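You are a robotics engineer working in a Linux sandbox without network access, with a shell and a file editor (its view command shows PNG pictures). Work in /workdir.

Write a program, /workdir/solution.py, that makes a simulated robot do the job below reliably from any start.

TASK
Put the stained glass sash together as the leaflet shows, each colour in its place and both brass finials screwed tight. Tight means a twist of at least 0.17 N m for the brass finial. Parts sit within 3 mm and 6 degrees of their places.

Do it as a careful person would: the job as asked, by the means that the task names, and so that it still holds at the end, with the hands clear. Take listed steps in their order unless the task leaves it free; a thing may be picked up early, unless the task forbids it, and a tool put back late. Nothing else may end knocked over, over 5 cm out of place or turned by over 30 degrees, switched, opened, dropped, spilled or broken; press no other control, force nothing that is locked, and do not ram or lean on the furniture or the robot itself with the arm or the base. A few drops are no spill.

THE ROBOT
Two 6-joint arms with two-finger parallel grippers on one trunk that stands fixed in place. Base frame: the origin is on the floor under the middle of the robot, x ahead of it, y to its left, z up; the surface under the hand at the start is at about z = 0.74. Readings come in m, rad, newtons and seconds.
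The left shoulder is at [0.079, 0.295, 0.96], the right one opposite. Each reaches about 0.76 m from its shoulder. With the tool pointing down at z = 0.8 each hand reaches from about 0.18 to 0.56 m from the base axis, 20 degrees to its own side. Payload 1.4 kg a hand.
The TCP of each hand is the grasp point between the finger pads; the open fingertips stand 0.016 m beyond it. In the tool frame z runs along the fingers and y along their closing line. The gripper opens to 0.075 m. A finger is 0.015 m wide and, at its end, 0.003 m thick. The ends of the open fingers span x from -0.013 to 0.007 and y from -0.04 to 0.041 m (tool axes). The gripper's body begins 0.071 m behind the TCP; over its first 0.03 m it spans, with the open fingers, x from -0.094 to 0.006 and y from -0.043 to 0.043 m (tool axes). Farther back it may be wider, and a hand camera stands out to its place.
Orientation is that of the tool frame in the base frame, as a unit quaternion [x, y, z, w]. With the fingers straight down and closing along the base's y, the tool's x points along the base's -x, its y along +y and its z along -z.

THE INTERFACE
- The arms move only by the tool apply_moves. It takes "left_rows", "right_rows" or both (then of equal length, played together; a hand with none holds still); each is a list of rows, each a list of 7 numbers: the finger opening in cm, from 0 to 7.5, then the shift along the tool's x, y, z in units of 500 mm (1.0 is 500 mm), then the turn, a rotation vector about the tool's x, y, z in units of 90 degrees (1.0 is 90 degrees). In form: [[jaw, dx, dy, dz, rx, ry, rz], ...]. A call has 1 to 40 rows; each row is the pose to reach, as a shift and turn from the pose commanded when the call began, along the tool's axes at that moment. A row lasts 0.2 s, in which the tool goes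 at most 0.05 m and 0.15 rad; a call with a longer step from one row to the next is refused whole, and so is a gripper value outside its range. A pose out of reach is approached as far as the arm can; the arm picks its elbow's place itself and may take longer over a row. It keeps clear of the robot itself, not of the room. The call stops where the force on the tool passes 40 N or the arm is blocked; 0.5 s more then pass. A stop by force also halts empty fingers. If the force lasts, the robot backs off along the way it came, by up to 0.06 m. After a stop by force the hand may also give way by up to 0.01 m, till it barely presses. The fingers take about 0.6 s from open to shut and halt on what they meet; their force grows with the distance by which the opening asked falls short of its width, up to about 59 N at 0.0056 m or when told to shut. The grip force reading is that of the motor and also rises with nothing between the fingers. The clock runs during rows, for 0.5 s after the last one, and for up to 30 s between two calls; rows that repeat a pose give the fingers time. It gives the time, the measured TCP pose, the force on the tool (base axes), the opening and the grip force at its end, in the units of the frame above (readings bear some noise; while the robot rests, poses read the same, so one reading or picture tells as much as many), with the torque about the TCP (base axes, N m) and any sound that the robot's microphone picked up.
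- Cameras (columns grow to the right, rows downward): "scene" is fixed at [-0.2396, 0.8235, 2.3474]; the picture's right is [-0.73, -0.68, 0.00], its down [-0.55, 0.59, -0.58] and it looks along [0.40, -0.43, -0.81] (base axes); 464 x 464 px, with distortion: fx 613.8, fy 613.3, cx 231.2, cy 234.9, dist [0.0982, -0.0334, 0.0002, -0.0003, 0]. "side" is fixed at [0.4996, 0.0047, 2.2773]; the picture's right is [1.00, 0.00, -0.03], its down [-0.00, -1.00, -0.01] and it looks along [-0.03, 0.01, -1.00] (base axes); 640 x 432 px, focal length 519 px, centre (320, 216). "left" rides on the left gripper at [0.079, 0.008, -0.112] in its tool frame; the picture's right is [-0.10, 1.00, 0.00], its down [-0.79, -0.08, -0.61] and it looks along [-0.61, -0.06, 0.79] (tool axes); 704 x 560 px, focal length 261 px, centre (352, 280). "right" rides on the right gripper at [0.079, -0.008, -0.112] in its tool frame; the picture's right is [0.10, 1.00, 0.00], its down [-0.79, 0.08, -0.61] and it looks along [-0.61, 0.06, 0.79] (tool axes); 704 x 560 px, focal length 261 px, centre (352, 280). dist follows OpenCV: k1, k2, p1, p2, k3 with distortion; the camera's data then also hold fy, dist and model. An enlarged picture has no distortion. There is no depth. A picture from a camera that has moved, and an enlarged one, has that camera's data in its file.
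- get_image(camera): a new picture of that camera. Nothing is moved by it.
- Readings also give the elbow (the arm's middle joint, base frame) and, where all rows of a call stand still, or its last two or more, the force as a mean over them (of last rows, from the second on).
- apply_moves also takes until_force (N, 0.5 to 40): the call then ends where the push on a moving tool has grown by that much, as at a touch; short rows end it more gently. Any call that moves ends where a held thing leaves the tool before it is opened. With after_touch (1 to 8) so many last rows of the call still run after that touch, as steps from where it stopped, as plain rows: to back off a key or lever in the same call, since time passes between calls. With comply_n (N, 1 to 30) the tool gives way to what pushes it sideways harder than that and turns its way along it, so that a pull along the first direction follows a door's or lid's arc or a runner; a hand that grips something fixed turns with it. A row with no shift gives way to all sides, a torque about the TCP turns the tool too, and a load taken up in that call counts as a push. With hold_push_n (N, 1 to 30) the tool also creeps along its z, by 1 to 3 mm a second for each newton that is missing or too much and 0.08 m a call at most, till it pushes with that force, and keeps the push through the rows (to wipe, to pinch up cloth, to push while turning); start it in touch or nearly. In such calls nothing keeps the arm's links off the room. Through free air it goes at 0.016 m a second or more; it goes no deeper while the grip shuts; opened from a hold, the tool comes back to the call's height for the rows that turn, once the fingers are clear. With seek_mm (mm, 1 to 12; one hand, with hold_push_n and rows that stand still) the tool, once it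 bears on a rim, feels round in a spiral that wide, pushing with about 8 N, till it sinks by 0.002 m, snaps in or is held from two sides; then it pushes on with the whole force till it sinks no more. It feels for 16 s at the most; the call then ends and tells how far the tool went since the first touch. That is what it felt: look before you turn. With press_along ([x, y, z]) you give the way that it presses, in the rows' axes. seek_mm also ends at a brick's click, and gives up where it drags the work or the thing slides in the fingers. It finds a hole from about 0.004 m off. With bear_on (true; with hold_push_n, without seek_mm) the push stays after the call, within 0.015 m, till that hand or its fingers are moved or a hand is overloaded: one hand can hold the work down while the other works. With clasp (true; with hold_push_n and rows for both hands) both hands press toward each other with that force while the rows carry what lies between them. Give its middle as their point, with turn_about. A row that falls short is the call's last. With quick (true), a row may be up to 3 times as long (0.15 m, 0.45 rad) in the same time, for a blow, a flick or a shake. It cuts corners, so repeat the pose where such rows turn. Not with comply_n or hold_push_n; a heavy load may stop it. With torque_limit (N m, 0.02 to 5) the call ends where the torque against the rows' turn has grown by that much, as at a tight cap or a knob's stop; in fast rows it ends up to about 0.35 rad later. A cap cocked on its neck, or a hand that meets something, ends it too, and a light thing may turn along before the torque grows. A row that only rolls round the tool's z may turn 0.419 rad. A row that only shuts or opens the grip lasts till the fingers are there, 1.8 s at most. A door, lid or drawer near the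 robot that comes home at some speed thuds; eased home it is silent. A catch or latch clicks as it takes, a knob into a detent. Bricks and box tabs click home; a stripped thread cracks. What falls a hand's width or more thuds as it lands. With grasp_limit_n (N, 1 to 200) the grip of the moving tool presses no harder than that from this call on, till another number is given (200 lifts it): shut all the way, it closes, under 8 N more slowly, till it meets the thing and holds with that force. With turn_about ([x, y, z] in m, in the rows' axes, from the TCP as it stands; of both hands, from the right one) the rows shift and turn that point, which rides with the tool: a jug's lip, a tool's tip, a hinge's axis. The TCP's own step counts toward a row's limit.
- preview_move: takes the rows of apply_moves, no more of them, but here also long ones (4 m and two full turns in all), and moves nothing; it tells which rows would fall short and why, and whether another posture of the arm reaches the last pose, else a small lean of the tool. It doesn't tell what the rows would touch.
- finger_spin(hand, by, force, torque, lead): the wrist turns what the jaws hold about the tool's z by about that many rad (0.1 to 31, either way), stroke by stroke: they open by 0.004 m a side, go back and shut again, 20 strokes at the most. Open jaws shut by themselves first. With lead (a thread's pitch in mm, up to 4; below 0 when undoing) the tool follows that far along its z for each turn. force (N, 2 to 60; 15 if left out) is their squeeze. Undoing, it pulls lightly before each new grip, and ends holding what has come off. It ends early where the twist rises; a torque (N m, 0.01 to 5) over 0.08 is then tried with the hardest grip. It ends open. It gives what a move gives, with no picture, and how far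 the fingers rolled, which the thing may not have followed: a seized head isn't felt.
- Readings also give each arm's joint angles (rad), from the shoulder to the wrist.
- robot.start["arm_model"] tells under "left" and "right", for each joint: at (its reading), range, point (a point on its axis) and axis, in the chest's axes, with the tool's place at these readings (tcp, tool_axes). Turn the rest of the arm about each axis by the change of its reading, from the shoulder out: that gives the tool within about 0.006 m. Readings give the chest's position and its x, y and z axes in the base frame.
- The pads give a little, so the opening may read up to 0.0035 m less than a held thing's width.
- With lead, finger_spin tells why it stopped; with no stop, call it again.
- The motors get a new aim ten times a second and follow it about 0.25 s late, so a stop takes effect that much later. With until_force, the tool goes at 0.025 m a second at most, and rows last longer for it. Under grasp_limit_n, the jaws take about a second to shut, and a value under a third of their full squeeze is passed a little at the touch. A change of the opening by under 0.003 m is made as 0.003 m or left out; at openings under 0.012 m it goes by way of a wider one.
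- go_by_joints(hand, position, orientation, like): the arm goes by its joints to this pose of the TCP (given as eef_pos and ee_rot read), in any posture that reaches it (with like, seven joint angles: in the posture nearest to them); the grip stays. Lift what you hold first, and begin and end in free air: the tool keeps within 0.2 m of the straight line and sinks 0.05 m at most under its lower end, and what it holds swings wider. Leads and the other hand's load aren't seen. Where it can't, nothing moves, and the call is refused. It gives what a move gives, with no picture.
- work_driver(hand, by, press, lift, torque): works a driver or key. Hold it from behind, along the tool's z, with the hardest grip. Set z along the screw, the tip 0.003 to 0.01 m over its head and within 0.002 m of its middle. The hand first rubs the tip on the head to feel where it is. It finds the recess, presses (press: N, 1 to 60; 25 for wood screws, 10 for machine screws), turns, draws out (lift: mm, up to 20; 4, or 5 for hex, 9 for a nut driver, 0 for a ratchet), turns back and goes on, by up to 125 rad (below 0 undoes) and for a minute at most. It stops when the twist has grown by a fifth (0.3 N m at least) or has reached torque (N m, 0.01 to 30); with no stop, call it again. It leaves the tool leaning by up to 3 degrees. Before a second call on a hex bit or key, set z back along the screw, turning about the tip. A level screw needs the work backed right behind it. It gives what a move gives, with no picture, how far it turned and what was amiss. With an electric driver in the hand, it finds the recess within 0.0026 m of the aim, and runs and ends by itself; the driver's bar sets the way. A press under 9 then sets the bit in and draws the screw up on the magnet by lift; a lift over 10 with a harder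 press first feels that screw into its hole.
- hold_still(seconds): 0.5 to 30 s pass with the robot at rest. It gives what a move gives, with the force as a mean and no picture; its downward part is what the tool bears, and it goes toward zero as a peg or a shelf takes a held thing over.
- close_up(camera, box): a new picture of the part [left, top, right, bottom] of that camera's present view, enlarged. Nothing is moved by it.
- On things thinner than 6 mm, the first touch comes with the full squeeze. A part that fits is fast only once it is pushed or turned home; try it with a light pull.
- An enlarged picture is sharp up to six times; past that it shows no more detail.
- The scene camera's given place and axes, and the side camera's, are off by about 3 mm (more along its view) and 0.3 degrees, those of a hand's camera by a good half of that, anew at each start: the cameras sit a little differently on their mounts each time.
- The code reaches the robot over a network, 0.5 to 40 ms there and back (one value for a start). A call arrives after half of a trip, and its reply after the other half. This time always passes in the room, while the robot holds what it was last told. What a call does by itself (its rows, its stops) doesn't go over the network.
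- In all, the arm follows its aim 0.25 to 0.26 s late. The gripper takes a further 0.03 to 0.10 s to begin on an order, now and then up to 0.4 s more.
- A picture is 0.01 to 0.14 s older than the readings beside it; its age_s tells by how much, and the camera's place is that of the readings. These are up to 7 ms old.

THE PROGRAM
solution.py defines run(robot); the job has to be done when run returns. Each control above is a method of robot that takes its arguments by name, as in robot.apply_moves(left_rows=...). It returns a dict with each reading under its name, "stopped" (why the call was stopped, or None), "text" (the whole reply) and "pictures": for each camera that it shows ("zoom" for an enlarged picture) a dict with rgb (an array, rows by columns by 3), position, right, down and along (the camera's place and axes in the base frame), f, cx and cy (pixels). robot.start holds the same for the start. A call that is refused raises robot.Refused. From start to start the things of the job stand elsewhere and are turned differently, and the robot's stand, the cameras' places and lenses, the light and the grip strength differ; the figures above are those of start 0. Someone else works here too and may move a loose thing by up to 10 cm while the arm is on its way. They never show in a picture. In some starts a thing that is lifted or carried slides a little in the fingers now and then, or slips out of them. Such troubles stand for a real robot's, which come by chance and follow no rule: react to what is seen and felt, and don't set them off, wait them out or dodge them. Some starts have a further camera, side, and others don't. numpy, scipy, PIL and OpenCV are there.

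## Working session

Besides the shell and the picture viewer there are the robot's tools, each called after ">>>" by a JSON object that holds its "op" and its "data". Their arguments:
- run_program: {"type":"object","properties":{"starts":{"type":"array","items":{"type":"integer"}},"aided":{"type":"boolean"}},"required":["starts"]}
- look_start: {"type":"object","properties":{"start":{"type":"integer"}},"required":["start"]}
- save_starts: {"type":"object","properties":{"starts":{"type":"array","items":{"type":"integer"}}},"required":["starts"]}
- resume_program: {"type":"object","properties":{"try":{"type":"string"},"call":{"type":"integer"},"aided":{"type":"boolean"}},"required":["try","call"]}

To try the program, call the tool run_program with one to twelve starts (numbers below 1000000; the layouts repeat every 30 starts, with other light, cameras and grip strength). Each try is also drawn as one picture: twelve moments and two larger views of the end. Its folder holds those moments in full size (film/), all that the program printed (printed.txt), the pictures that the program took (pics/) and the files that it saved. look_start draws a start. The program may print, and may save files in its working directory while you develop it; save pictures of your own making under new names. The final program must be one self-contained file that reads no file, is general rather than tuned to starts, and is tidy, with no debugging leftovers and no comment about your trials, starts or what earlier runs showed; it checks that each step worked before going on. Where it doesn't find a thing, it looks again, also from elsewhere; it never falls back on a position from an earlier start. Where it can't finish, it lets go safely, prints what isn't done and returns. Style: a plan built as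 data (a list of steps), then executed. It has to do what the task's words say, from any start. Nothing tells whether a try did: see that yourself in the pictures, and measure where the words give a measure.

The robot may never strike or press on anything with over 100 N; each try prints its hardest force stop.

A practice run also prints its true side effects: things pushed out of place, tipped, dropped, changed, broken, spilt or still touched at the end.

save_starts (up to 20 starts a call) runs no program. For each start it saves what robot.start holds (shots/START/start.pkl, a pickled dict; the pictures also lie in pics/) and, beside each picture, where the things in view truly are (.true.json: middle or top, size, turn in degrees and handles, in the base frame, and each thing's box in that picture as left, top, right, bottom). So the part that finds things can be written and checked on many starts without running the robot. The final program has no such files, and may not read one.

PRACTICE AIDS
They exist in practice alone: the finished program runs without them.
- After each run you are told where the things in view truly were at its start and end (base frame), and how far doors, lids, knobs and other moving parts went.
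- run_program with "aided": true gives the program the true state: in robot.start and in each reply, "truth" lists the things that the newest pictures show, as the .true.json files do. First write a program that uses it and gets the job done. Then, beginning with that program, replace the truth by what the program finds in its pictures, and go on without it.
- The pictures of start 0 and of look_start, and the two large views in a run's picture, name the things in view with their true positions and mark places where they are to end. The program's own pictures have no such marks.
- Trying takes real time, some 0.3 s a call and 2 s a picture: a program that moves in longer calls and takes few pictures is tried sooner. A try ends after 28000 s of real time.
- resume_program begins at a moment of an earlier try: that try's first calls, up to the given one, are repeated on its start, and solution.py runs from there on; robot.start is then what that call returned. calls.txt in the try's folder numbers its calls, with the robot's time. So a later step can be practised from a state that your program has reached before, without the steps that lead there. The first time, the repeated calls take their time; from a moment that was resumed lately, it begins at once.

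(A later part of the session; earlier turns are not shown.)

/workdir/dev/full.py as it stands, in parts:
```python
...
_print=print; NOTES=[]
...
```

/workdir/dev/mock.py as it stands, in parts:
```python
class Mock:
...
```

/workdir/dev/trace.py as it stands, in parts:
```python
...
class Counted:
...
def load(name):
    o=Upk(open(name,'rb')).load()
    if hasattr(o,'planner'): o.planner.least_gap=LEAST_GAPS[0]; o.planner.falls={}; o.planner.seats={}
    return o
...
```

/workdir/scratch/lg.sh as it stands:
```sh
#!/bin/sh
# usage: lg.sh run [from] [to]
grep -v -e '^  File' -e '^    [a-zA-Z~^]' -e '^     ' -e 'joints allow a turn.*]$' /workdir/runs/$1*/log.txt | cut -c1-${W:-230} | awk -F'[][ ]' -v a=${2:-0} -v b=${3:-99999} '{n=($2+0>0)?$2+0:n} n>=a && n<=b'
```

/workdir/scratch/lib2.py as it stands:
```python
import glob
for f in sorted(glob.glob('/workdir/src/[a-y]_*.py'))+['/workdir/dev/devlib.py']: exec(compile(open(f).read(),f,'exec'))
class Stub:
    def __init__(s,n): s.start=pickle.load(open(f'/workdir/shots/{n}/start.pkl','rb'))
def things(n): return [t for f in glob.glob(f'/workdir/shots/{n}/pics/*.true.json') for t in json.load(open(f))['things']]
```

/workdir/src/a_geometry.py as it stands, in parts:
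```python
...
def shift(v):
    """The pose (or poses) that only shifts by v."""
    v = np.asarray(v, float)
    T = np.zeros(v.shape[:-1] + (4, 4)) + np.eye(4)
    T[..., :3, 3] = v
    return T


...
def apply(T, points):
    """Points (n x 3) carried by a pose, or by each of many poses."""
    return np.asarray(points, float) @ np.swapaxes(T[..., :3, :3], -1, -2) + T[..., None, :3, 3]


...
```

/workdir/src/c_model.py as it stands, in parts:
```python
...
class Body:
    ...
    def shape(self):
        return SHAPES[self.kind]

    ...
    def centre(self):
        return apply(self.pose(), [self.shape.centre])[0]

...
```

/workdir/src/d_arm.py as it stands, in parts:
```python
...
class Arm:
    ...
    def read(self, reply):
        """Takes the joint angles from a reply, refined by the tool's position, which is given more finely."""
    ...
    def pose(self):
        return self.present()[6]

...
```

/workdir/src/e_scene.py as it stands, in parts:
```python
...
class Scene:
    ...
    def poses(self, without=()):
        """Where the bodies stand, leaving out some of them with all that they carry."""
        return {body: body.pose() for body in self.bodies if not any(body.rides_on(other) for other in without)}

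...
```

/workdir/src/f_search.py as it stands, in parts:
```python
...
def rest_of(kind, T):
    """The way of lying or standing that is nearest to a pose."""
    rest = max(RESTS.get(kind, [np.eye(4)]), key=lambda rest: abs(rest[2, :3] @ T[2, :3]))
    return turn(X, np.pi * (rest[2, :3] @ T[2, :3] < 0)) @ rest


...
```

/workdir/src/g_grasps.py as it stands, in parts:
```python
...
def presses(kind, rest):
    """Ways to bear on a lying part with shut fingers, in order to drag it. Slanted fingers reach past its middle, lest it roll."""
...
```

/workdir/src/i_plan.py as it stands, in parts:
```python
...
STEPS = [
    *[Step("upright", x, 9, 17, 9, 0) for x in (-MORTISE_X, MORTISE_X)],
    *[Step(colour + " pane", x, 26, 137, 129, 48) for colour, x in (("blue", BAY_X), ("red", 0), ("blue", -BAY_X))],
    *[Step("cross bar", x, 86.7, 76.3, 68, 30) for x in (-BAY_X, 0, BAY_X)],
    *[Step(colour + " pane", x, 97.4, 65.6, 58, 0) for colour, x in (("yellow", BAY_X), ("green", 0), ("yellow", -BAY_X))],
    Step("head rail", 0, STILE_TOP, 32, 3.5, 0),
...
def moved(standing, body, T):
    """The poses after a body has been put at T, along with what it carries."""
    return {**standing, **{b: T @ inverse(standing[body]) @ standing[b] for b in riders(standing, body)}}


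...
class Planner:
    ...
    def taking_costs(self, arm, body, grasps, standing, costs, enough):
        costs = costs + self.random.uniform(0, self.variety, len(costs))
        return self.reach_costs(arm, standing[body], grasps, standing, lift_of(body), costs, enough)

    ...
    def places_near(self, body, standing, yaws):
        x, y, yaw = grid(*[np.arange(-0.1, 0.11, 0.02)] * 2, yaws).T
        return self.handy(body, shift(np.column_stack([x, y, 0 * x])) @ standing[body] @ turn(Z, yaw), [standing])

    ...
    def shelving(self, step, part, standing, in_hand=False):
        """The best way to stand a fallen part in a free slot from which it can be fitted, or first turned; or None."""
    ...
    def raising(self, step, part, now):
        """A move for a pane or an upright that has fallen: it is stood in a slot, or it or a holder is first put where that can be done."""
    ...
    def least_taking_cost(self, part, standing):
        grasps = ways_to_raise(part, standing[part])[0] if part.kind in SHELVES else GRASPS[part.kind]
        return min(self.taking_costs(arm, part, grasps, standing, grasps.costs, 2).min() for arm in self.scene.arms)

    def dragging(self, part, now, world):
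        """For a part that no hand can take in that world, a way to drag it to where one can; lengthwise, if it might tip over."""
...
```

```bash
cd /workdir; W=400 sh scratch/lg.sh 044_start520 | grep -e enter -e lower; cut -c1-240 scratch/out_a.txt scratch/out_b.txt; pgrep -af fz.py | wc -l
```

```text
[664 981s w771]   enter True (0.9 -0.5 38.8) (0.3 -0.2 35.5) (0.3 -0.2 35.5) (0.3 -0.2 35.5) (0.6 0.1 30.4) (0.6 0.7 25.8) (-0.3 0.0 24.1) (-0.7 0.2 21.3) (0.3 0.3 18.3) (0.5 0.2 15.3) (-0.2 0.4 14.7) (0.9 -0.2 8.8) (0.1 0.3 7.0) (-0.0 0.1 4.6) (-0.4 0.1 2.7) [-0.  -0.1  0.2]
[665 982s w773]   lower True G(-0.5 -0.2 1.0) [0.1 0.  0.2]
rmz 100 OK 1288 94s inj 5 []
rmz 101 OK 1374 76s inj 9 []
rmz 102 OK 1439 65s inj 7 []
rmz 103 OK 1227 71s inj 7 []
rmz 104 OK 1186 62s inj 2 []
rmz 105 OK 1321 75s inj 8 []
rmz 106 OK 1257 77s inj 8 []
rmz 107 OK 1506 91s inj 6 []
rmz 108 OK 1104 53s inj 5 []
rmz 109 OK 1432 72s inj 8 []
rmz 110 OK 1277 67s inj 5 []
rmz 111 OK 1273 76s inj 5 []
rmz 145 FAIL@6 556 296s inj 2 [('no hand can bring the blue pane to its seat@install>fetch', 6)]
rmz 146 OK 1837 111s inj 11 []
rmz 147 OK 1043 73s inj 4 []
rmz 148 OK 1920 151s inj 13 []
rmz 149 OK 1266 66s inj 9 []
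rmz 150 OK 1086 61s inj 3 []
rmz 151 OK 1152 63s inj 7 []
4
```

```bash
cd /workdir; grep -v -e ' look ' -e ' settle ' -e width -e enter -e lower scratch/st/rmz145.log | cut -c1-150 | uniq -f3 | head -70
```

```text
[0 0s w19] TASK 0 find the parts
[4 0s w19] TASK 1 bring the frame and the parts in reach
[4 0s w25] site (33,-0,90) bad 0.0 2s croL croR heaR finR finL fraL
[4 0s w25] CARRY cross bar to (44,12,-60)
[4 0s w25] take cross bar left hand grasp [-21.   0.  23.   0. 165.   0.]  at [43.5 11.  74.7]
[19 0s w26]   down at (44,12,-61)
[19 0s w26] CARRY cross bar to (42,-40,-97)
[19 0s w26] take cross bar right hand grasp [ -4.   0.  23. 179.  -0.  16.]  at [33.  19.2 74.7]
[37 0s w28]   down at (42,-40,-97)
[37 0s w28] CARRY head rail to (40,-52,-210)
[37 0s w28] take head rail right hand grasp [  -1.    0.   22. -180.    0.    0.]  at [31.8 -7.6 75. ]
[54 0s w29]   down at (40,-52,-209)
[54 0s w29] CARRY finial to (34,-21,-73)
[54 0s w29] take finial right hand grasp [ -11.    0.    7. -133.    0. -122.]  at [ 38.4 -18.5  75.2]
[68 0s w30]   down at (34,-22,-68)
[68 0s w30] CARRY finial to (30,55,-270)
[68 0s w30] take finial left hand grasp [-10.   0.   4.   0.  60.   0.]  at [64.6 40.3 75.2]
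[83 0s w31]   down at (31,56,-256)
[83 0s w31] CARRY frame to (33,-0,-90)
[84 0s w31] take frame left hand grasp [-134.    0.  140. -116.  116.   21.]  at [59.3  2.8 83.8]
[99 0s w32]   down at (32,-0,90)
[99 0s w32] TASK 2 set in the upright at -43.7 mm
[99 0s w32] take upright left hand grasp [   0.    0.  115. -178.    0.   23.]  at [45.2 42.2 82.8]
[110 0s w35] SLID upright
[128 0s w36] TASK 3 set in the upright at 43.7 mm
[128 0s w36] take upright left hand grasp [   0.    0.  115. -176.    0.   39.]  at [38.5 44.1 82.8]
[164 0s w40] TASK 4 set in the blue pane at 87.4 mm
[164 0s w40] take blue pane left hand grasp [ -4.   0.  70.   0. 160.   0.]  at [41.2 31.3 77.8]
[201 0s w43] TASK 5 set in the red pane at 0 mm
[201 0s w43] take red pane right hand grasp [   9.   -0.   70. -178.    0.   23.]  at [ 57.  -29.4  77.8]
[231 0s w44] TASK 6 set in the blue pane at -87.4 mm
[231 0s w44] take blue pane right hand grasp [   4.   -0.   70. -177.    0.   31.]  at [ 46.8 -23.   77.8]
[240 0s w45] ### Couldn't set in the blue pane at -87.4 mm yet: INJECTED lost frame.
[240 0s w45]     at install > transfer > insert
[257 0s w46] SLID blue pane
[281 0s w46] ### Couldn't set in the blue pane at -87.4 mm yet: the blue pane doesn't go in.
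[281 0s w46]     at recover > put_away > insert
[330 0s w49] site (32,-0,90) bad 1.0 1s 
[330 0s w50] site (33,-0,90) bad 1.0 1s fraL
[330 0s w51] site (36,1,90) bad 1.0 1s fraR
[330 0s w53] site (35,-0,-260) bad 1.0 1s fraR
[330 0s w54] site (35,5,90) bad 1.0 1s fraL
[330 0s w56] site (37,-0,80) bad 1.0 2s croL fraR
[330 0s w58] site (33,7,-260) bad 1.0 1s fraR
[330 0s w59] site (36,-1,90) bad 1.0 1s fraL
[330 0s w60] site (32,-0,90) bad 1.0 1s 
[330 0s w62] site (35,2,90) bad 1.0 1s fraL
[330 0s w63] site (35,-0,90) bad 1.0 1s fraL
[330 0s w64] site (34,-3,90) bad 1.0 1s fraL
[330 0s w66] site (34,4,-260) bad 1.0 1s fraR
[330 0s w68] site (35,6,90) bad 1.0 2s croL fraR
[330 0s w70] site (37,1,80) bad 1.0 2s croL fraR
[330 0s w71] site (32,-0,90) bad 1.0 1s 
[330 0s w73] site (35,-0,90) bad 1.0 1s fraR
[330 0s w74] site (35,1,-260) bad 1.0 1s fraL
[330 0s w76] site (37,-0,80) bad 1.0 2s croL fraL
[330 0s w78] site (36,-3,-260) bad 1.0 2s croR fraR
[330 0s w80] site (37,2,90) bad 1.0 2s croL fraL
[330 0s w81] site (33,-3,90) bad 1.0 1s fraL
[330 0s w82] site (32,-0,90) bad 1.0 1s 
[330 0s w84] site (33,-0,90) bad 1.0 1s fraR
[330 0s w86] site (35,5,90) bad 1.0 1s fraL
[330 0s w88] site (35,4,-260) bad 1.0 2s croR fraL
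[330 0s w90] site (37,2,90) bad 1.0 2s croL fraR
[330 0s w91] site (34,-3,90) bad 1.0 1s fraR
[330 0s w93] site (33,2,90) bad 1.0 1s fraL
[330 0s w93] ### Couldn't set in the blue pane at -87.4 mm yet: no hand can bring the blue pane to its seat.
[330 0s w93]     at install > fetch
[330 0s w93] site (32,-0,90) bad 1.0 1s 
[330 0s w95] site (33,-0,90) bad 1.0 1s fraR
```

```bash
cd /workdir; export OMP_NUM_THREADS=1; awk -F'[][ ]' '$2>=281 && $2<=329' scratch/st/rmz145.log | cut -c1-200 | grep -v settle | head -20; cat > scratch/q.py <<'E'
import sys; sys.argv=sys.argv[:1]
exec(open('/workdir/scratch/r1.py').read())
np.set_printoptions(precision=3,suppress=True,linewidth=160)
m=Mock(145%30); ROBOT[0]=Counted(m); W=load('/workdir/scratch/st/rmz145_fail3.pkl')
for b in W.scene.bodies: _print(b,b.carrier,b.centre(),b.pose()[2,:3])
E
ls scratch/st/rmz145*; python scratch/q.py
```

```text
[281 0s w46]   look rl blue pane 0.60 d[0. 0. 0. 0. 0. 0.]; rack 0.60 d[-0.  0.  0.  0.  0.  0.]
[281 0s w46] ### Couldn't set in the blue pane at -87.4 mm yet: the blue pane doesn't go in.
[281 0s w46]     at recover > put_away > insert
[288 0s w47]   look rl blue pane 0.60 d[0. 0. 0. 0. 0. 0.]; rack 0.60 d[-0.  0.  0.  0.  0.  0.]
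[291 0s w47]   look rl blue pane 0.60 d[0. 0. 0. 0. 0. 0.]; rack 0.60 d[-0.  0.  0.  0.  0.  0.]
[295 0s w47]   look rl blue pane 0.60 d[0. 0. 0. 0. 0. 0.]; rack 0.60 d[-0.  0.  0.  0.  0.  0.]
[299 0s w47]   look rl blue pane 0.60 d[0. 0. 0. 0. 0. 0.]; rack 0.60 d[-0.  0.  0.  0.  0.  0.]
[303 0s w47]   look rl blue pane 0.60 d[0. 0. 0. 0. 0. 0.]; rack 0.60 d[-0.  0.  0.  0.  0.  0.]
[307 0s w47]   look rl blue pane 0.60 d[0. 0. 0. 0. 0. 0.]; rack 0.60 d[-0.  0.  0.  0.  0.  0.]
[311 0s w47]   look rl blue pane 0.60 d[0. 0. 0. 0. 0. 0.]; rack 0.60 d[-0.  0.  0.  0.  0.  0.]
[315 0s w47]   look rl blue pane 0.60 d[0. 0. 0. 0. 0. 0.]; rack 0.60 d[-0.  0.  0.  0.  0.  0.]
[319 0s w47]   look rl blue pane 0.60 d[0. 0. 0. 0. 0. 0.]; rack 0.60 d[-0.  0.  0.  0.  0.  0.]
scratch/st/rmz145.log
scratch/st/rmz145_fail3.pkl
scratch/st/rmz145_fail4.pkl
scratch/st/rmz145_fail5.pkl
scratch/st/rmz145_fail6.pkl
scratch/st/rmz145_fail7.pkl
scratch/st/rmz145_fail8.pkl
scratch/st/rmz145_start.pkl
frame None [ 0.323 -0.003  0.838] [0. 0. 1.]
rack None [ 0.519 -0.262  0.75 ] [0. 0. 1.]
rack None [0.472 0.31  0.75 ] [0. 0. 1.]
cross bar None [0.44  0.116 0.747] [0. 0. 1.]
cross bar None [ 0.42  -0.399  0.747] [0. 0. 1.]
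cross bar None [ 0.443 -0.093  0.747] [0. 0. 1.]
head rail None [ 0.4  -0.52  0.75] [0. 0. 1.]
finial None [0.302 0.578 0.752] [-1.  0.  0.]
finial None [ 0.349 -0.233  0.752] [-1.  0.  0.]
block None [0.418 0.431 0.751] [0. 0. 1.]
upright frame [0.324 0.041 0.831] [0. 0. 1.]
upright frame [ 0.323 -0.046  0.831] [0. 0. 1.]
blue pane frame [0.324 0.085 0.798] [0. 0. 1.]
red pane frame [ 0.323 -0.003  0.798] [0. 0. 1.]
blue pane None [ 0.241 -0.065  0.742] [ 0. -1. -0.]
yellow pane rack [ 0.519 -0.262  0.778] [0. 0. 1.]
green pane rack [0.532 0.307 0.778] [0. 0. 1.]
yellow pane rack [0.472 0.31  0.778] [0. 0. 1.]
```

```bash
cd /workdir; export OMP_NUM_THREADS=1; cat >> scratch/q.py <<'E'
P=W.planner; now=W.scene.poses(); pane=[b for b in now if b.kind=='blue pane' and not b.carrier][0]; step=STEPS[4]
_print(now[pane])
for name,w in (('now',now),('alone',{pane:now[pane]}),('frame37',moved(now,W.frame,shift([.05,0,0])@now[W.frame])),('frame45',moved(now,W.frame,shift([.12,0,0])@now[W.frame]))):
    g=presses(pane.kind,rest_of(pane.kind,now[pane]))
    _print(name,P.least_taking_cost(pane,w),[P.taking_costs(a,pane,g,w,g.costs,2).min() for a in W.arms], len(w)>1 and (bool(P.shelving(step,pane,w,in_hand=True)), bool(P.raising(step,pane,w)), bool(P.dragging(pane,w,w))))
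E
python scratch/q.py | tail -8;  cut -c1-240 scratch/out_a.txt scratch/out_b.txt | grep -v '\[\]$'; cat scratch/out_a.txt scratch/out_b.txt | wc -l
```

```text
[[-0.    -0.     1.     0.209]
 [-1.     0.    -0.    -0.065]
 [ 0.    -1.    -0.     0.742]
 [ 0.     0.     0.     1.   ]]
now inf [np.float64(0.9364714883241989), np.float64(inf)] (True, False, False)
alone inf [np.float64(0.6226364588625035), np.float64(0.6391202040895307)] False
frame37 inf [np.float64(0.7570379348668496), np.float64(0.831833214683746)] (True, False, False)
frame45 inf [np.float64(0.37814052672054377), np.float64(0.4051016042384741)] (True, False, False)
rmz 145 FAIL@6 556 296s inj 2 [('no hand can bring the blue pane to its seat@install>fetch', 6)]
21
```

```bash
cd /workdir; export OMP_NUM_THREADS=1; cat >> scratch/q.py <<'E'
for dx in (0,.05,.12):
    w=moved(now,W.frame,shift([dx,0,0])@now[W.frame]); goals=P.places_near(pane,w,[0])
    _print(dx,len(goals),[(tuple((100*apply(g,[pane.shape.centre])[0,:2]).round().astype(int).tolist()),round(float(P.least_taking_cost(pane,{**w,pane:g})),1)) for g in goals[:40]])
E
python scratch/q.py | tail -3
```

```text
0 0 []
0.05 22 [((26, -1), inf), ((26, -3), inf), ((26, 1), inf), ((26, -7), inf), ((26, 3), inf), ((26, -5), inf), ((26, -9), inf), ((28, -1), inf), ((28, 3), inf), ((26, -13), inf), ((28, -5), inf), ((28, -9), inf), ((26, -11), inf), ((28, 1), inf), ((28, -3), inf), ((26, -15), inf), ((28, -7), inf), ((28, -11), inf), ((28, -13), inf), ((26, -17), inf), ((28, -17), inf), ((28, -15), inf)]
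0.12 52 [((32, 1), inf), ((32, -1), inf), ((28, 3), inf), ((26, 3), inf), ((30, -3), inf), ((28, -1), inf), ((28, -3), inf), ((26, -3), inf), ((30, 1), inf), ((30, 3), inf), ((26, -1), inf), ((34, 3), inf), ((32, -9), inf), ((32, -5), inf), ((30, -1), inf), ((28, -5), inf), ((28, 1), inf), ((32, 3), inf), ((26, -7), inf), ((32, -3), inf), ((30, -9), inf), ((32, -13), inf), ((26, 1), inf), ((28, -9), inf), ((34, -1), inf), ((28, -11), inf), ((26, -5), inf), ((30, -7), inf), ((28, -13), inf), ((30, -5), inf), ((32, -7), inf), ((34, -3), inf), ((34, -9), inf), ((28, -7), inf), ((30, -13), inf), ((34, -7), inf), ((26, -9), inf), ((32, -11), inf), ((30, -11), inf), ((26, -11), inf)]
```

```bash
cd /workdir; cat src/f_search.py
```

```text
# ---------------------------------------------------------------------------------------------------------------------
# Searching. Pixels are sorted by their hue, as log(red / green) and log(blue / green) less those of the table; a group of
# parts is then tried at many poses against the pixels that no known body explains.

HUES = np.array([[TABLE, 0, 0], [TABLE, 0.08, -0.07], [PAPER, 0.22, -0.14], [PAPER, 0.34, -0.27], [WOOD, 0.52, -0.46],
                 [WOOD, 0.66, -0.62], [BRASS, 0.18, -0.4], [BRASS, 0.22, -0.6], [BRASS, 0.38, -0.66], [BRASS, 0.5, -0.98],
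                 [YELLOW, 0.53, -1.35], [RED, 1.35, -0.2], [GREEN, -0.6, -0.65], [BLUE, -0.15, 0.45]])
FINIAL_LYING = shift([-7.5 * MM, 0, 12.3 * MM]) @ turn(Y, np.pi / 2)
FINIAL_NOSE_DOWN = shift([-6.9 * MM, 0, 17 * MM]) @ turn(Y, 113 * DEG)
RESTS = {"finial": [FINIAL_LYING, FINIAL_NOSE_DOWN, np.eye(4)],
         "cross bar": [np.eye(4), shift([0, 7 * MM, 10 * MM]) @ turn(X, np.pi / 2)],
         "head rail": [np.eye(4), shift([0, 10 * MM, 15 * MM]) @ turn(X, np.pi / 2)],
         "upright": [shift([-85 * MM, 0, 10 * MM]) @ turn(Y, np.pi / 2), shift([0, 85 * MM, 12 * MM]) @ turn(X, np.pi / 2)],
         **{colour + " pane": [shift([0, 32 * MM, 2 * MM]) @ turn(X, np.pi / 2)] for colour in GLASS}}
CONTENTS = {"rack": [("blue pane", shift([0, k * RACK_PITCH * MM, 6 * MM])) for k in (-1, 0, 1)],
            "block": [("upright", shift([0, s * 35 * MM, 6 * MM])) for s in (-1, 1)]}
Sighting = namedtuple("Sighting", "eye rays depths evidence")
SPOTS = grid(np.arange(0.1, 1.2, 0.01), np.arange(-1, 1, 0.01), [TABLE_Z]).reshape(110, 200, 3)


def rest_of(kind, T):
    """The way of lying or standing that is nearest to a pose."""
    rest = max(RESTS.get(kind, [np.eye(4)]), key=lambda rest: abs(rest[2, :3] @ T[2, :3]))
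    return turn(X, np.pi * (rest[2, :3] @ T[2, :3] < 0)) @ rest


def at_rest(kind, T):
    """The pose in which a body comes to rest on the table when it is let go at T."""
    rest = rest_of(kind, T)
    T = T @ inverse(rest)
    yaw = np.arctan2(T[1, 0] - T[0, 1], T[0, 0] + T[1, 1])
    T = shift([*T[:2, 3], 0]) @ turn(Z, yaw % np.pi if kind == "frame" else yaw) @ rest
    return shift((TABLE_Z - apply(T, SHAPES[kind].vertices)[:, 2].min()) * Z) @ T


def log_colours(view):
    logs = np.log(cv2.blur(view.rgb, (3, 3)) + np.float32(8))
    return logs - logs[..., [1]] * [1, 0, 1]


def at_points(view, image, points, outside):
    """What an image of a view holds at points of the room."""
    pixels, depths = view.project(points)
    column, row = np.moveaxis(np.clip(np.rint(pixels), 0, view.size - 1).astype(int), -1, 0)
    return np.where(view.shows(pixels, depths), image[row, column], outside)


def table_colour(view):
    points = grid(np.arange(0.3, 0.6, 0.01), np.arange(-0.5, 0.5, 0.01), [TABLE_Z])
    colours = np.column_stack([at_points(view, channel, points, np.nan) for channel in np.moveaxis(log_colours(view), -1, 0)])
    colours = colours[~np.isnan(colours[:, 0])]
    return np.median(colours[np.argsort(colours[:, 0] - colours[:, 2])[:len(colours) // 2]], axis=0)


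def materials_in(view):
    """The material of each pixel. What is grey and dark may be the robot, and so may hide anything."""
    colours = log_colours(view) - view.camera.table_colour
    labels = HUES[cdist(colours[..., ::2].reshape(-1, 2), HUES[:, 1:]).argmin(axis=1), 0].astype(np.uint8).reshape(colours.shape[:2])
    return np.where((labels == PAPER) & (colours[..., 1] < 0.15), np.uint8(UNKNOWN), labels)


def silhouette(view, parts):
    """The pixels that some solids, each with its pose, cover."""
    covered = np.zeros(view.size[::-1], np.uint8)
    for solids, T in parts:
        for hull in solids.hulls:
            pixels, depths = view.project(apply(T, hull.points))
            if depths.min() > 0.03:
                cv2.fillConvexPoly(covered, cv2.convexHull(np.rint(pixels).astype(np.int32)), 1)
    return covered


def unexplained(view, labels, scene):
    """The materials of the pixels, with those of the known parts blanked out; glass before a wooden part stays."""
    poses, size = scene.poses(scene.all("leaflet")), 2 * int(view.f / 130) + 1
    for wooden, kept in ((True, [TABLE, *GLASS.values()]), (False, [TABLE])):
        covered = silhouette(view, [(body.shape.rough, T) for body, T in poses.items() if (body.shape.material == WOOD) == wooden])
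        labels = np.where((cv2.dilate(covered, np.ones((size, size))) > 0) & ~np.isin(labels, kept), np.uint8(UNKNOWN), labels)
    return labels


def stray_patch(scene, view, labels, material):
    """The pixels of the largest patch of a material that shows over the table where no known body has it."""
    marks = unexplained(view, labels, scene) == material
    marks &= silhouette(view, [(stand.shape, stand.pose()) for stand in scene.all("leaflet")]) == 0
    pixels = np.argwhere(marks)[:, ::-1]
    rays, eye = view.rays(pixels), view.camera.pose()[:3, 3]
    marks[marks] = scene.inside_table(eye + rays * (TABLE_Z - eye[2]) / np.minimum(rays[:, 2:], -1e-6)) > 0.01
    _, pieces, sizes, _ = cv2.connectedComponentsWithStats(cv2.morphologyEx(np.uint8(marks), cv2.MORPH_CLOSE, np.ones((5, 5))))
    return np.argwhere(pieces == 1 + np.argmax([*sizes[1:, -1], 0]))[:, ::-1]


def box_hits(poses, box, origin, rays):
    """Where each ray enters a box at each of many poses, as a multiple of the ray; infinite where it misses."""
    t = np.float32(box[[0, -1], None, None] - apply(inverse(poses), [origin])).swapaxes(2, 3) / np.float32(rays @ poses[:, :3, :3]).swapaxes(1, 2)
    enter, leave = np.minimum(*t).max(axis=1), np.maximum(*t).min(axis=1)
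    return np.where(enter < leave, enter, np.inf)


def sighting(scene, view, labels, material, pixels):
    """Rays in and round some pixels of a view: how far each gets, and how much it speaks for an unknown part in its way."""
    border = 0.3 * np.ptp(pixels, axis=0).max() + 10
    pixels = grid(*np.linspace(*np.clip([pixels.min(axis=0) - border, pixels.max(axis=0) + border], 0, view.size - 1), 44).T)
    rays, seen = view.rays(pixels), labels[tuple(np.rint(pixels).astype(int).T[::-1])]
    depths, known = scene.cast(view.camera, rays)
    evidence = np.select([seen == UNKNOWN, seen == material], [0.0, known != material], -1.0)
    return Sighting(view.camera.pose()[:3, 3], rays, depths, evidence / max(np.sum(evidence > 0), 40))


def covering_pose(scene, sightings, shape, random):
    """For a part that may stand or lean anyhow: the pose, bred from random ones, that best bears out these sightings, lies low
    and doesn't pass through anything; and its score, 1 at best."""
    def scores(poses):
        points = apply(poses, np.vstack([shape.skin, shape.inner]) - shape.centre)
        overlap = -np.minimum(gaps(points, 0, standing), points[..., 2].min(axis=1) - TABLE_Z).clip(max=0)
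        covered = [(box_hits(poses, shape.box - shape.centre, seen.eye, seen.rays) < seen.depths) @ seen.evidence for seen in sightings]
        return np.mean(covered, axis=0) - 30 * overlap - 1.5 * (poses[:, 2, 3] - TABLE_Z)

    standing, (eye, rays, _, evidence) = scene.poses(), sightings[0]
    sights = random.choice(rays[evidence == evidence.max()], (2, 3000)).mean(axis=0)
    poses = shift(eye + sights * (TABLE_Z + random.uniform(0, 0.07, (3000, 1)) - eye[2]) / sights[:, 2:])
    poses[:, :3, :3] = Rotation.from_quat(random.normal(size=(3000, 4))).as_matrix()
    for spread in np.geomspace(0.012, 0.001, 14):
        poses = poses[np.argsort(-scores(poses))]
        marks = np.column_stack([poses[:, :3, 3], shape.radius * np.abs(poses[:, :3, :3]).reshape(-1, 9)])
        best = poses[np.sort(np.unique(np.round(marks / (0.008 + spread)), axis=0, return_index=True)[1])[:40]]
        poses, noise = np.tile(best, (12, 1, 1)), spread * random.normal(size=(2, 12 * len(best), 3)) * random.uniform(size=(12 * len(best), 1))
        poses[len(best):, :3, 3] += noise[0, len(best):]
        poses[len(best):, :3, :3] = Rotation.from_rotvec(1.5 * noise[1, len(best):] / shape.radius).as_matrix() @ poses[len(best):, :3, :3]
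    return best[0] @ shift(-shape.centre), scores(best[:1])[0]


def look_alikes(kind, T):
    """The poses that fill about the same box as T and can be told apart by their edges; of equal ones, the one right way up."""
    centre, flips = shift(SHAPES[kind].centre), np.array([np.eye(4), *[turn(axis, np.pi) for axis in (X, Y, Z)]])
    if kind == "upright":
        return [T @ centre @ flip @ roll @ inverse(centre) for flip in flips[:2] for roll in turn(Z, [0, np.pi / 2])]
    return [max(T @ centre @ flips @ inverse(centre), key=lambda T: T[2, 1] + T[2, 2])]


def largest_patch(marks):
    """The spots of SPOTS that make up the largest solid patch of the marked ones."""
    _, pieces, sizes, _ = cv2.connectedComponentsWithStats(cv2.morphologyEx(np.uint8(marks), cv2.MORPH_OPEN, np.ones((4, 4))))
    return SPOTS[pieces == 1 + np.argmax([*sizes[1:, -1], 0])]


class Template:
    """Points in a body at rest and in those it carries, which should show their materials, and points round it, which shouldn't."""

    def __init__(self, group, rest):
        self.group, self.rest, self.material = group, rest, group[0].shape.material
        parts = [(body.shape, rest @ inverse(group[0].pose()) @ body.pose()) for body in group]
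        self.inner = [(shape.material, apply(T, shape.inner)) for shape, T in parts]
        self.corners = np.vstack([apply(T, shape.box) for shape, T in parts])
        foot = bounding_box(self.corners[:8])[[0, 2, 6, 4]] * [1, 1, 0]
        self.radius = np.linalg.norm(np.ptp(foot, axis=0)) / 2
        foot += np.sign(foot - foot.mean(axis=0)) * 0.014
        self.ring = np.vstack([along(a, b, self.radius / 3) for a, b in zip(foot, np.roll(foot, 1, axis=0))])

    def scores(self, view, maps, spots, yaws):
        """How well the pixels bear out each pose, by spot and yaw; 1 at best."""
        def mean(material, points):
            turned = apply(turn(Z, yaws), points)
            return np.vstack([at_points(view, maps[material], some[:, None, None] + turned, 0).mean(axis=-1)
                              for some in np.array_split(spots, 1 + len(spots) * turned.size // 1000000)])

        inside = np.mean([mean(material, points) for material, points in self.inner], axis=0)
        return (inside - 0.7 * mean(PAPER, self.ring)) * np.minimum(1, mean(TABLE, self.ring) / 0.4)

    def search(self, scene, view, labels):
        """The best few poses on the table, each with its score."""
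        labels = unexplained(view, labels, scene)
        maps = {TABLE: labels == TABLE, PAPER: np.isin(labels, (self.material, PAPER))}
        for material, _ in self.inner:
            matching = np.isin(labels, [BRASS, *GLASS.values()] if material in GLASS.values() else material)
            maps[material] = cv2.GaussianBlur(np.where(matching, 1, -1.0 * np.isin(labels, (TABLE, PAPER))), (0, 0), 1)
        step, size = max(self.radius / 14, 4 * MM), int(view.f * self.radius) | 1
        spots, yaws = grid(np.arange(0.15, 0.95, step), np.arange(-0.8, 0.8, step), [TABLE_Z]), np.arange(0, 2 * np.pi, step / self.radius)
        near = np.min([cv2.dilate(np.uint8(maps[material] > 0.3), np.ones((size, size))) for material in (self.material, TABLE)], axis=0)
        spots = spots[(at_points(view, near, spots + 0.01 * Z, 0) > 0) & (scene.inside_table(spots) > self.radius ** 2 * 2)]
        spots = spots[gaps(spots[:, None], 0, {stand: stand.pose() for stand in scene.all("leaflet")}) > 6 * MM]
        scores = self.scores(view, maps, spots, yaws) if len(spots) else np.zeros(1)
        found = []
        while len(found) < 4 and scores.max() > 0.1:
            k, j = np.unravel_index(scores.argmax(), scores.shape)
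            fine_spots, fine_yaws = spots[k] + step / 3 * grid(range(-3, 4), range(-3, 4), [0]), yaws[j] + np.linspace(-1, 1, 7) * step / self.radius
            fine = self.scores(view, maps, fine_spots, fine_yaws)
            best = np.unravel_index(fine.argmax(), fine.shape)
            found.append((fine[best], shift(fine_spots[best[0]]) @ turn(Z, fine_yaws[best[1]])))
            scores[np.linalg.norm(spots - spots[k], axis=1) < max(0.025, self.radius / 4)] = 0
        return found

    def refined(self, scene, view, labels, T):
        """For a small part in a close view, the pose near T whose silhouette covers most of what isn't table."""
        labels = unexplained(view, labels, scene)
        evidence = np.select([labels == self.material, labels == TABLE], [1, -1], 0.1).astype(np.float32)
        shape, best = self.group[0].shape, (0, T)
        for P in T @ turn(Z, np.arange(0, 360, 10) * DEG):
            drawn = silhouette(view, [(shape, P @ self.rest)])
            x, y, w, h = cv2.boundingRect(drawn)
            if drawn.any():
                _, score, _, (left, top) = cv2.minMaxLoc(cv2.matchTemplate(evidence, np.float32(drawn[y:y + h, x:x + w]), cv2.TM_CCORR))
                rays = view.rays(view.project(P[None, :3, 3])[0] + [[0, 0], [left - x, top - y]])
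                way = np.diff(rays / rays[:, 2:] * (TABLE_Z - view.camera.pose()[2, 3]), axis=0)[0]
                if score > best[0] and np.linalg.norm(way) < 0.03:
                    best = score, shift(way) @ P
        return best[1]


def glass_of(view, labels, T):
    """The kind of the pane that stands at T."""
    seen = at_points(view, labels, apply(T, grid(np.linspace(-0.03, 0.03, 15), [0], np.linspace(0.04, 0.06, 6))), UNKNOWN)
    return max(GLASS, key=lambda colour: np.sum(seen == GLASS[colour])) + " pane"
```

```bash
cd /workdir; pgrep -af fz.py; grep -v '\[\]$' scratch/out_a.txt | tail -20; echo ---; grep -v '\[\]$' scratch/out_b.txt | tail -20; wc -l scratch/out_?.txt; wc -l src/*.py; cat scratch/q.py | head -60
```

```text
---
rmz 145 FAIL@6 556 296s inj 2 [('no hand can bring the blue pane to its seat@install>fetch', 6)]
rmz 164 FAIL@6 584 536s inj 3 [('no hand can bring the blue pane to its seat@install>fetch', 5)]
  27 scratch/out_a.txt
  21 scratch/out_b.txt
  48 total
   156 src/a_geometry.py
   175 src/b_shapes.py
   261 src/c_model.py
   223 src/d_arm.py
   189 src/e_scene.py
   215 src/f_search.py
    95 src/g_grasps.py
   183 src/h_hands.py
   509 src/i_plan.py
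   149 src/j_survey.py
   283 src/k_work.py
   198 src/l_main.py
  2636 total
import sys; sys.argv=sys.argv[:1]
exec(open('/workdir/scratch/r1.py').read())
np.set_printoptions(precision=3,suppress=True,linewidth=160)
m=Mock(145%30); ROBOT[0]=Counted(m); W=load('/workdir/scratch/st/rmz145_fail3.pkl')
for b in W.scene.bodies: _print(b,b.carrier,b.centre(),b.pose()[2,:3])
P=W.planner; now=W.scene.poses(); pane=[b for b in now if b.kind=='blue pane' and not b.carrier][0]; step=STEPS[4]
_print(now[pane])
for name,w in (('now',now),('alone',{pane:now[pane]}),('frame37',moved(now,W.frame,shift([.05,0,0])@now[W.frame])),('frame45',moved(now,W.frame,shift([.12,0,0])@now[W.frame]))):
    g=presses(pane.kind,rest_of(pane.kind,now[pane]))
    _print(name,P.least_taking_cost(pane,w),[P.taking_costs(a,pane,g,w,g.costs,2).min() for a in W.arms], len(w)>1 and (bool(P.shelving(step,pane,w,in_hand=True)), bool(P.raising(step,pane,w)), bool(P.dragging(pane,w,w))))
for dx in (0,.05,.12):
    w=moved(now,W.frame,shift([dx,0,0])@now[W.frame]); goals=P.places_near(pane,w,[0])
    _print(dx,len(goals),[(tuple((100*apply(g,[pane.shape.centre])[0,:2]).round().astype(int).tolist()),round(float(P.least_taking_cost(pane,{**w,pane:g})),1)) for g in goals[:40]])
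```

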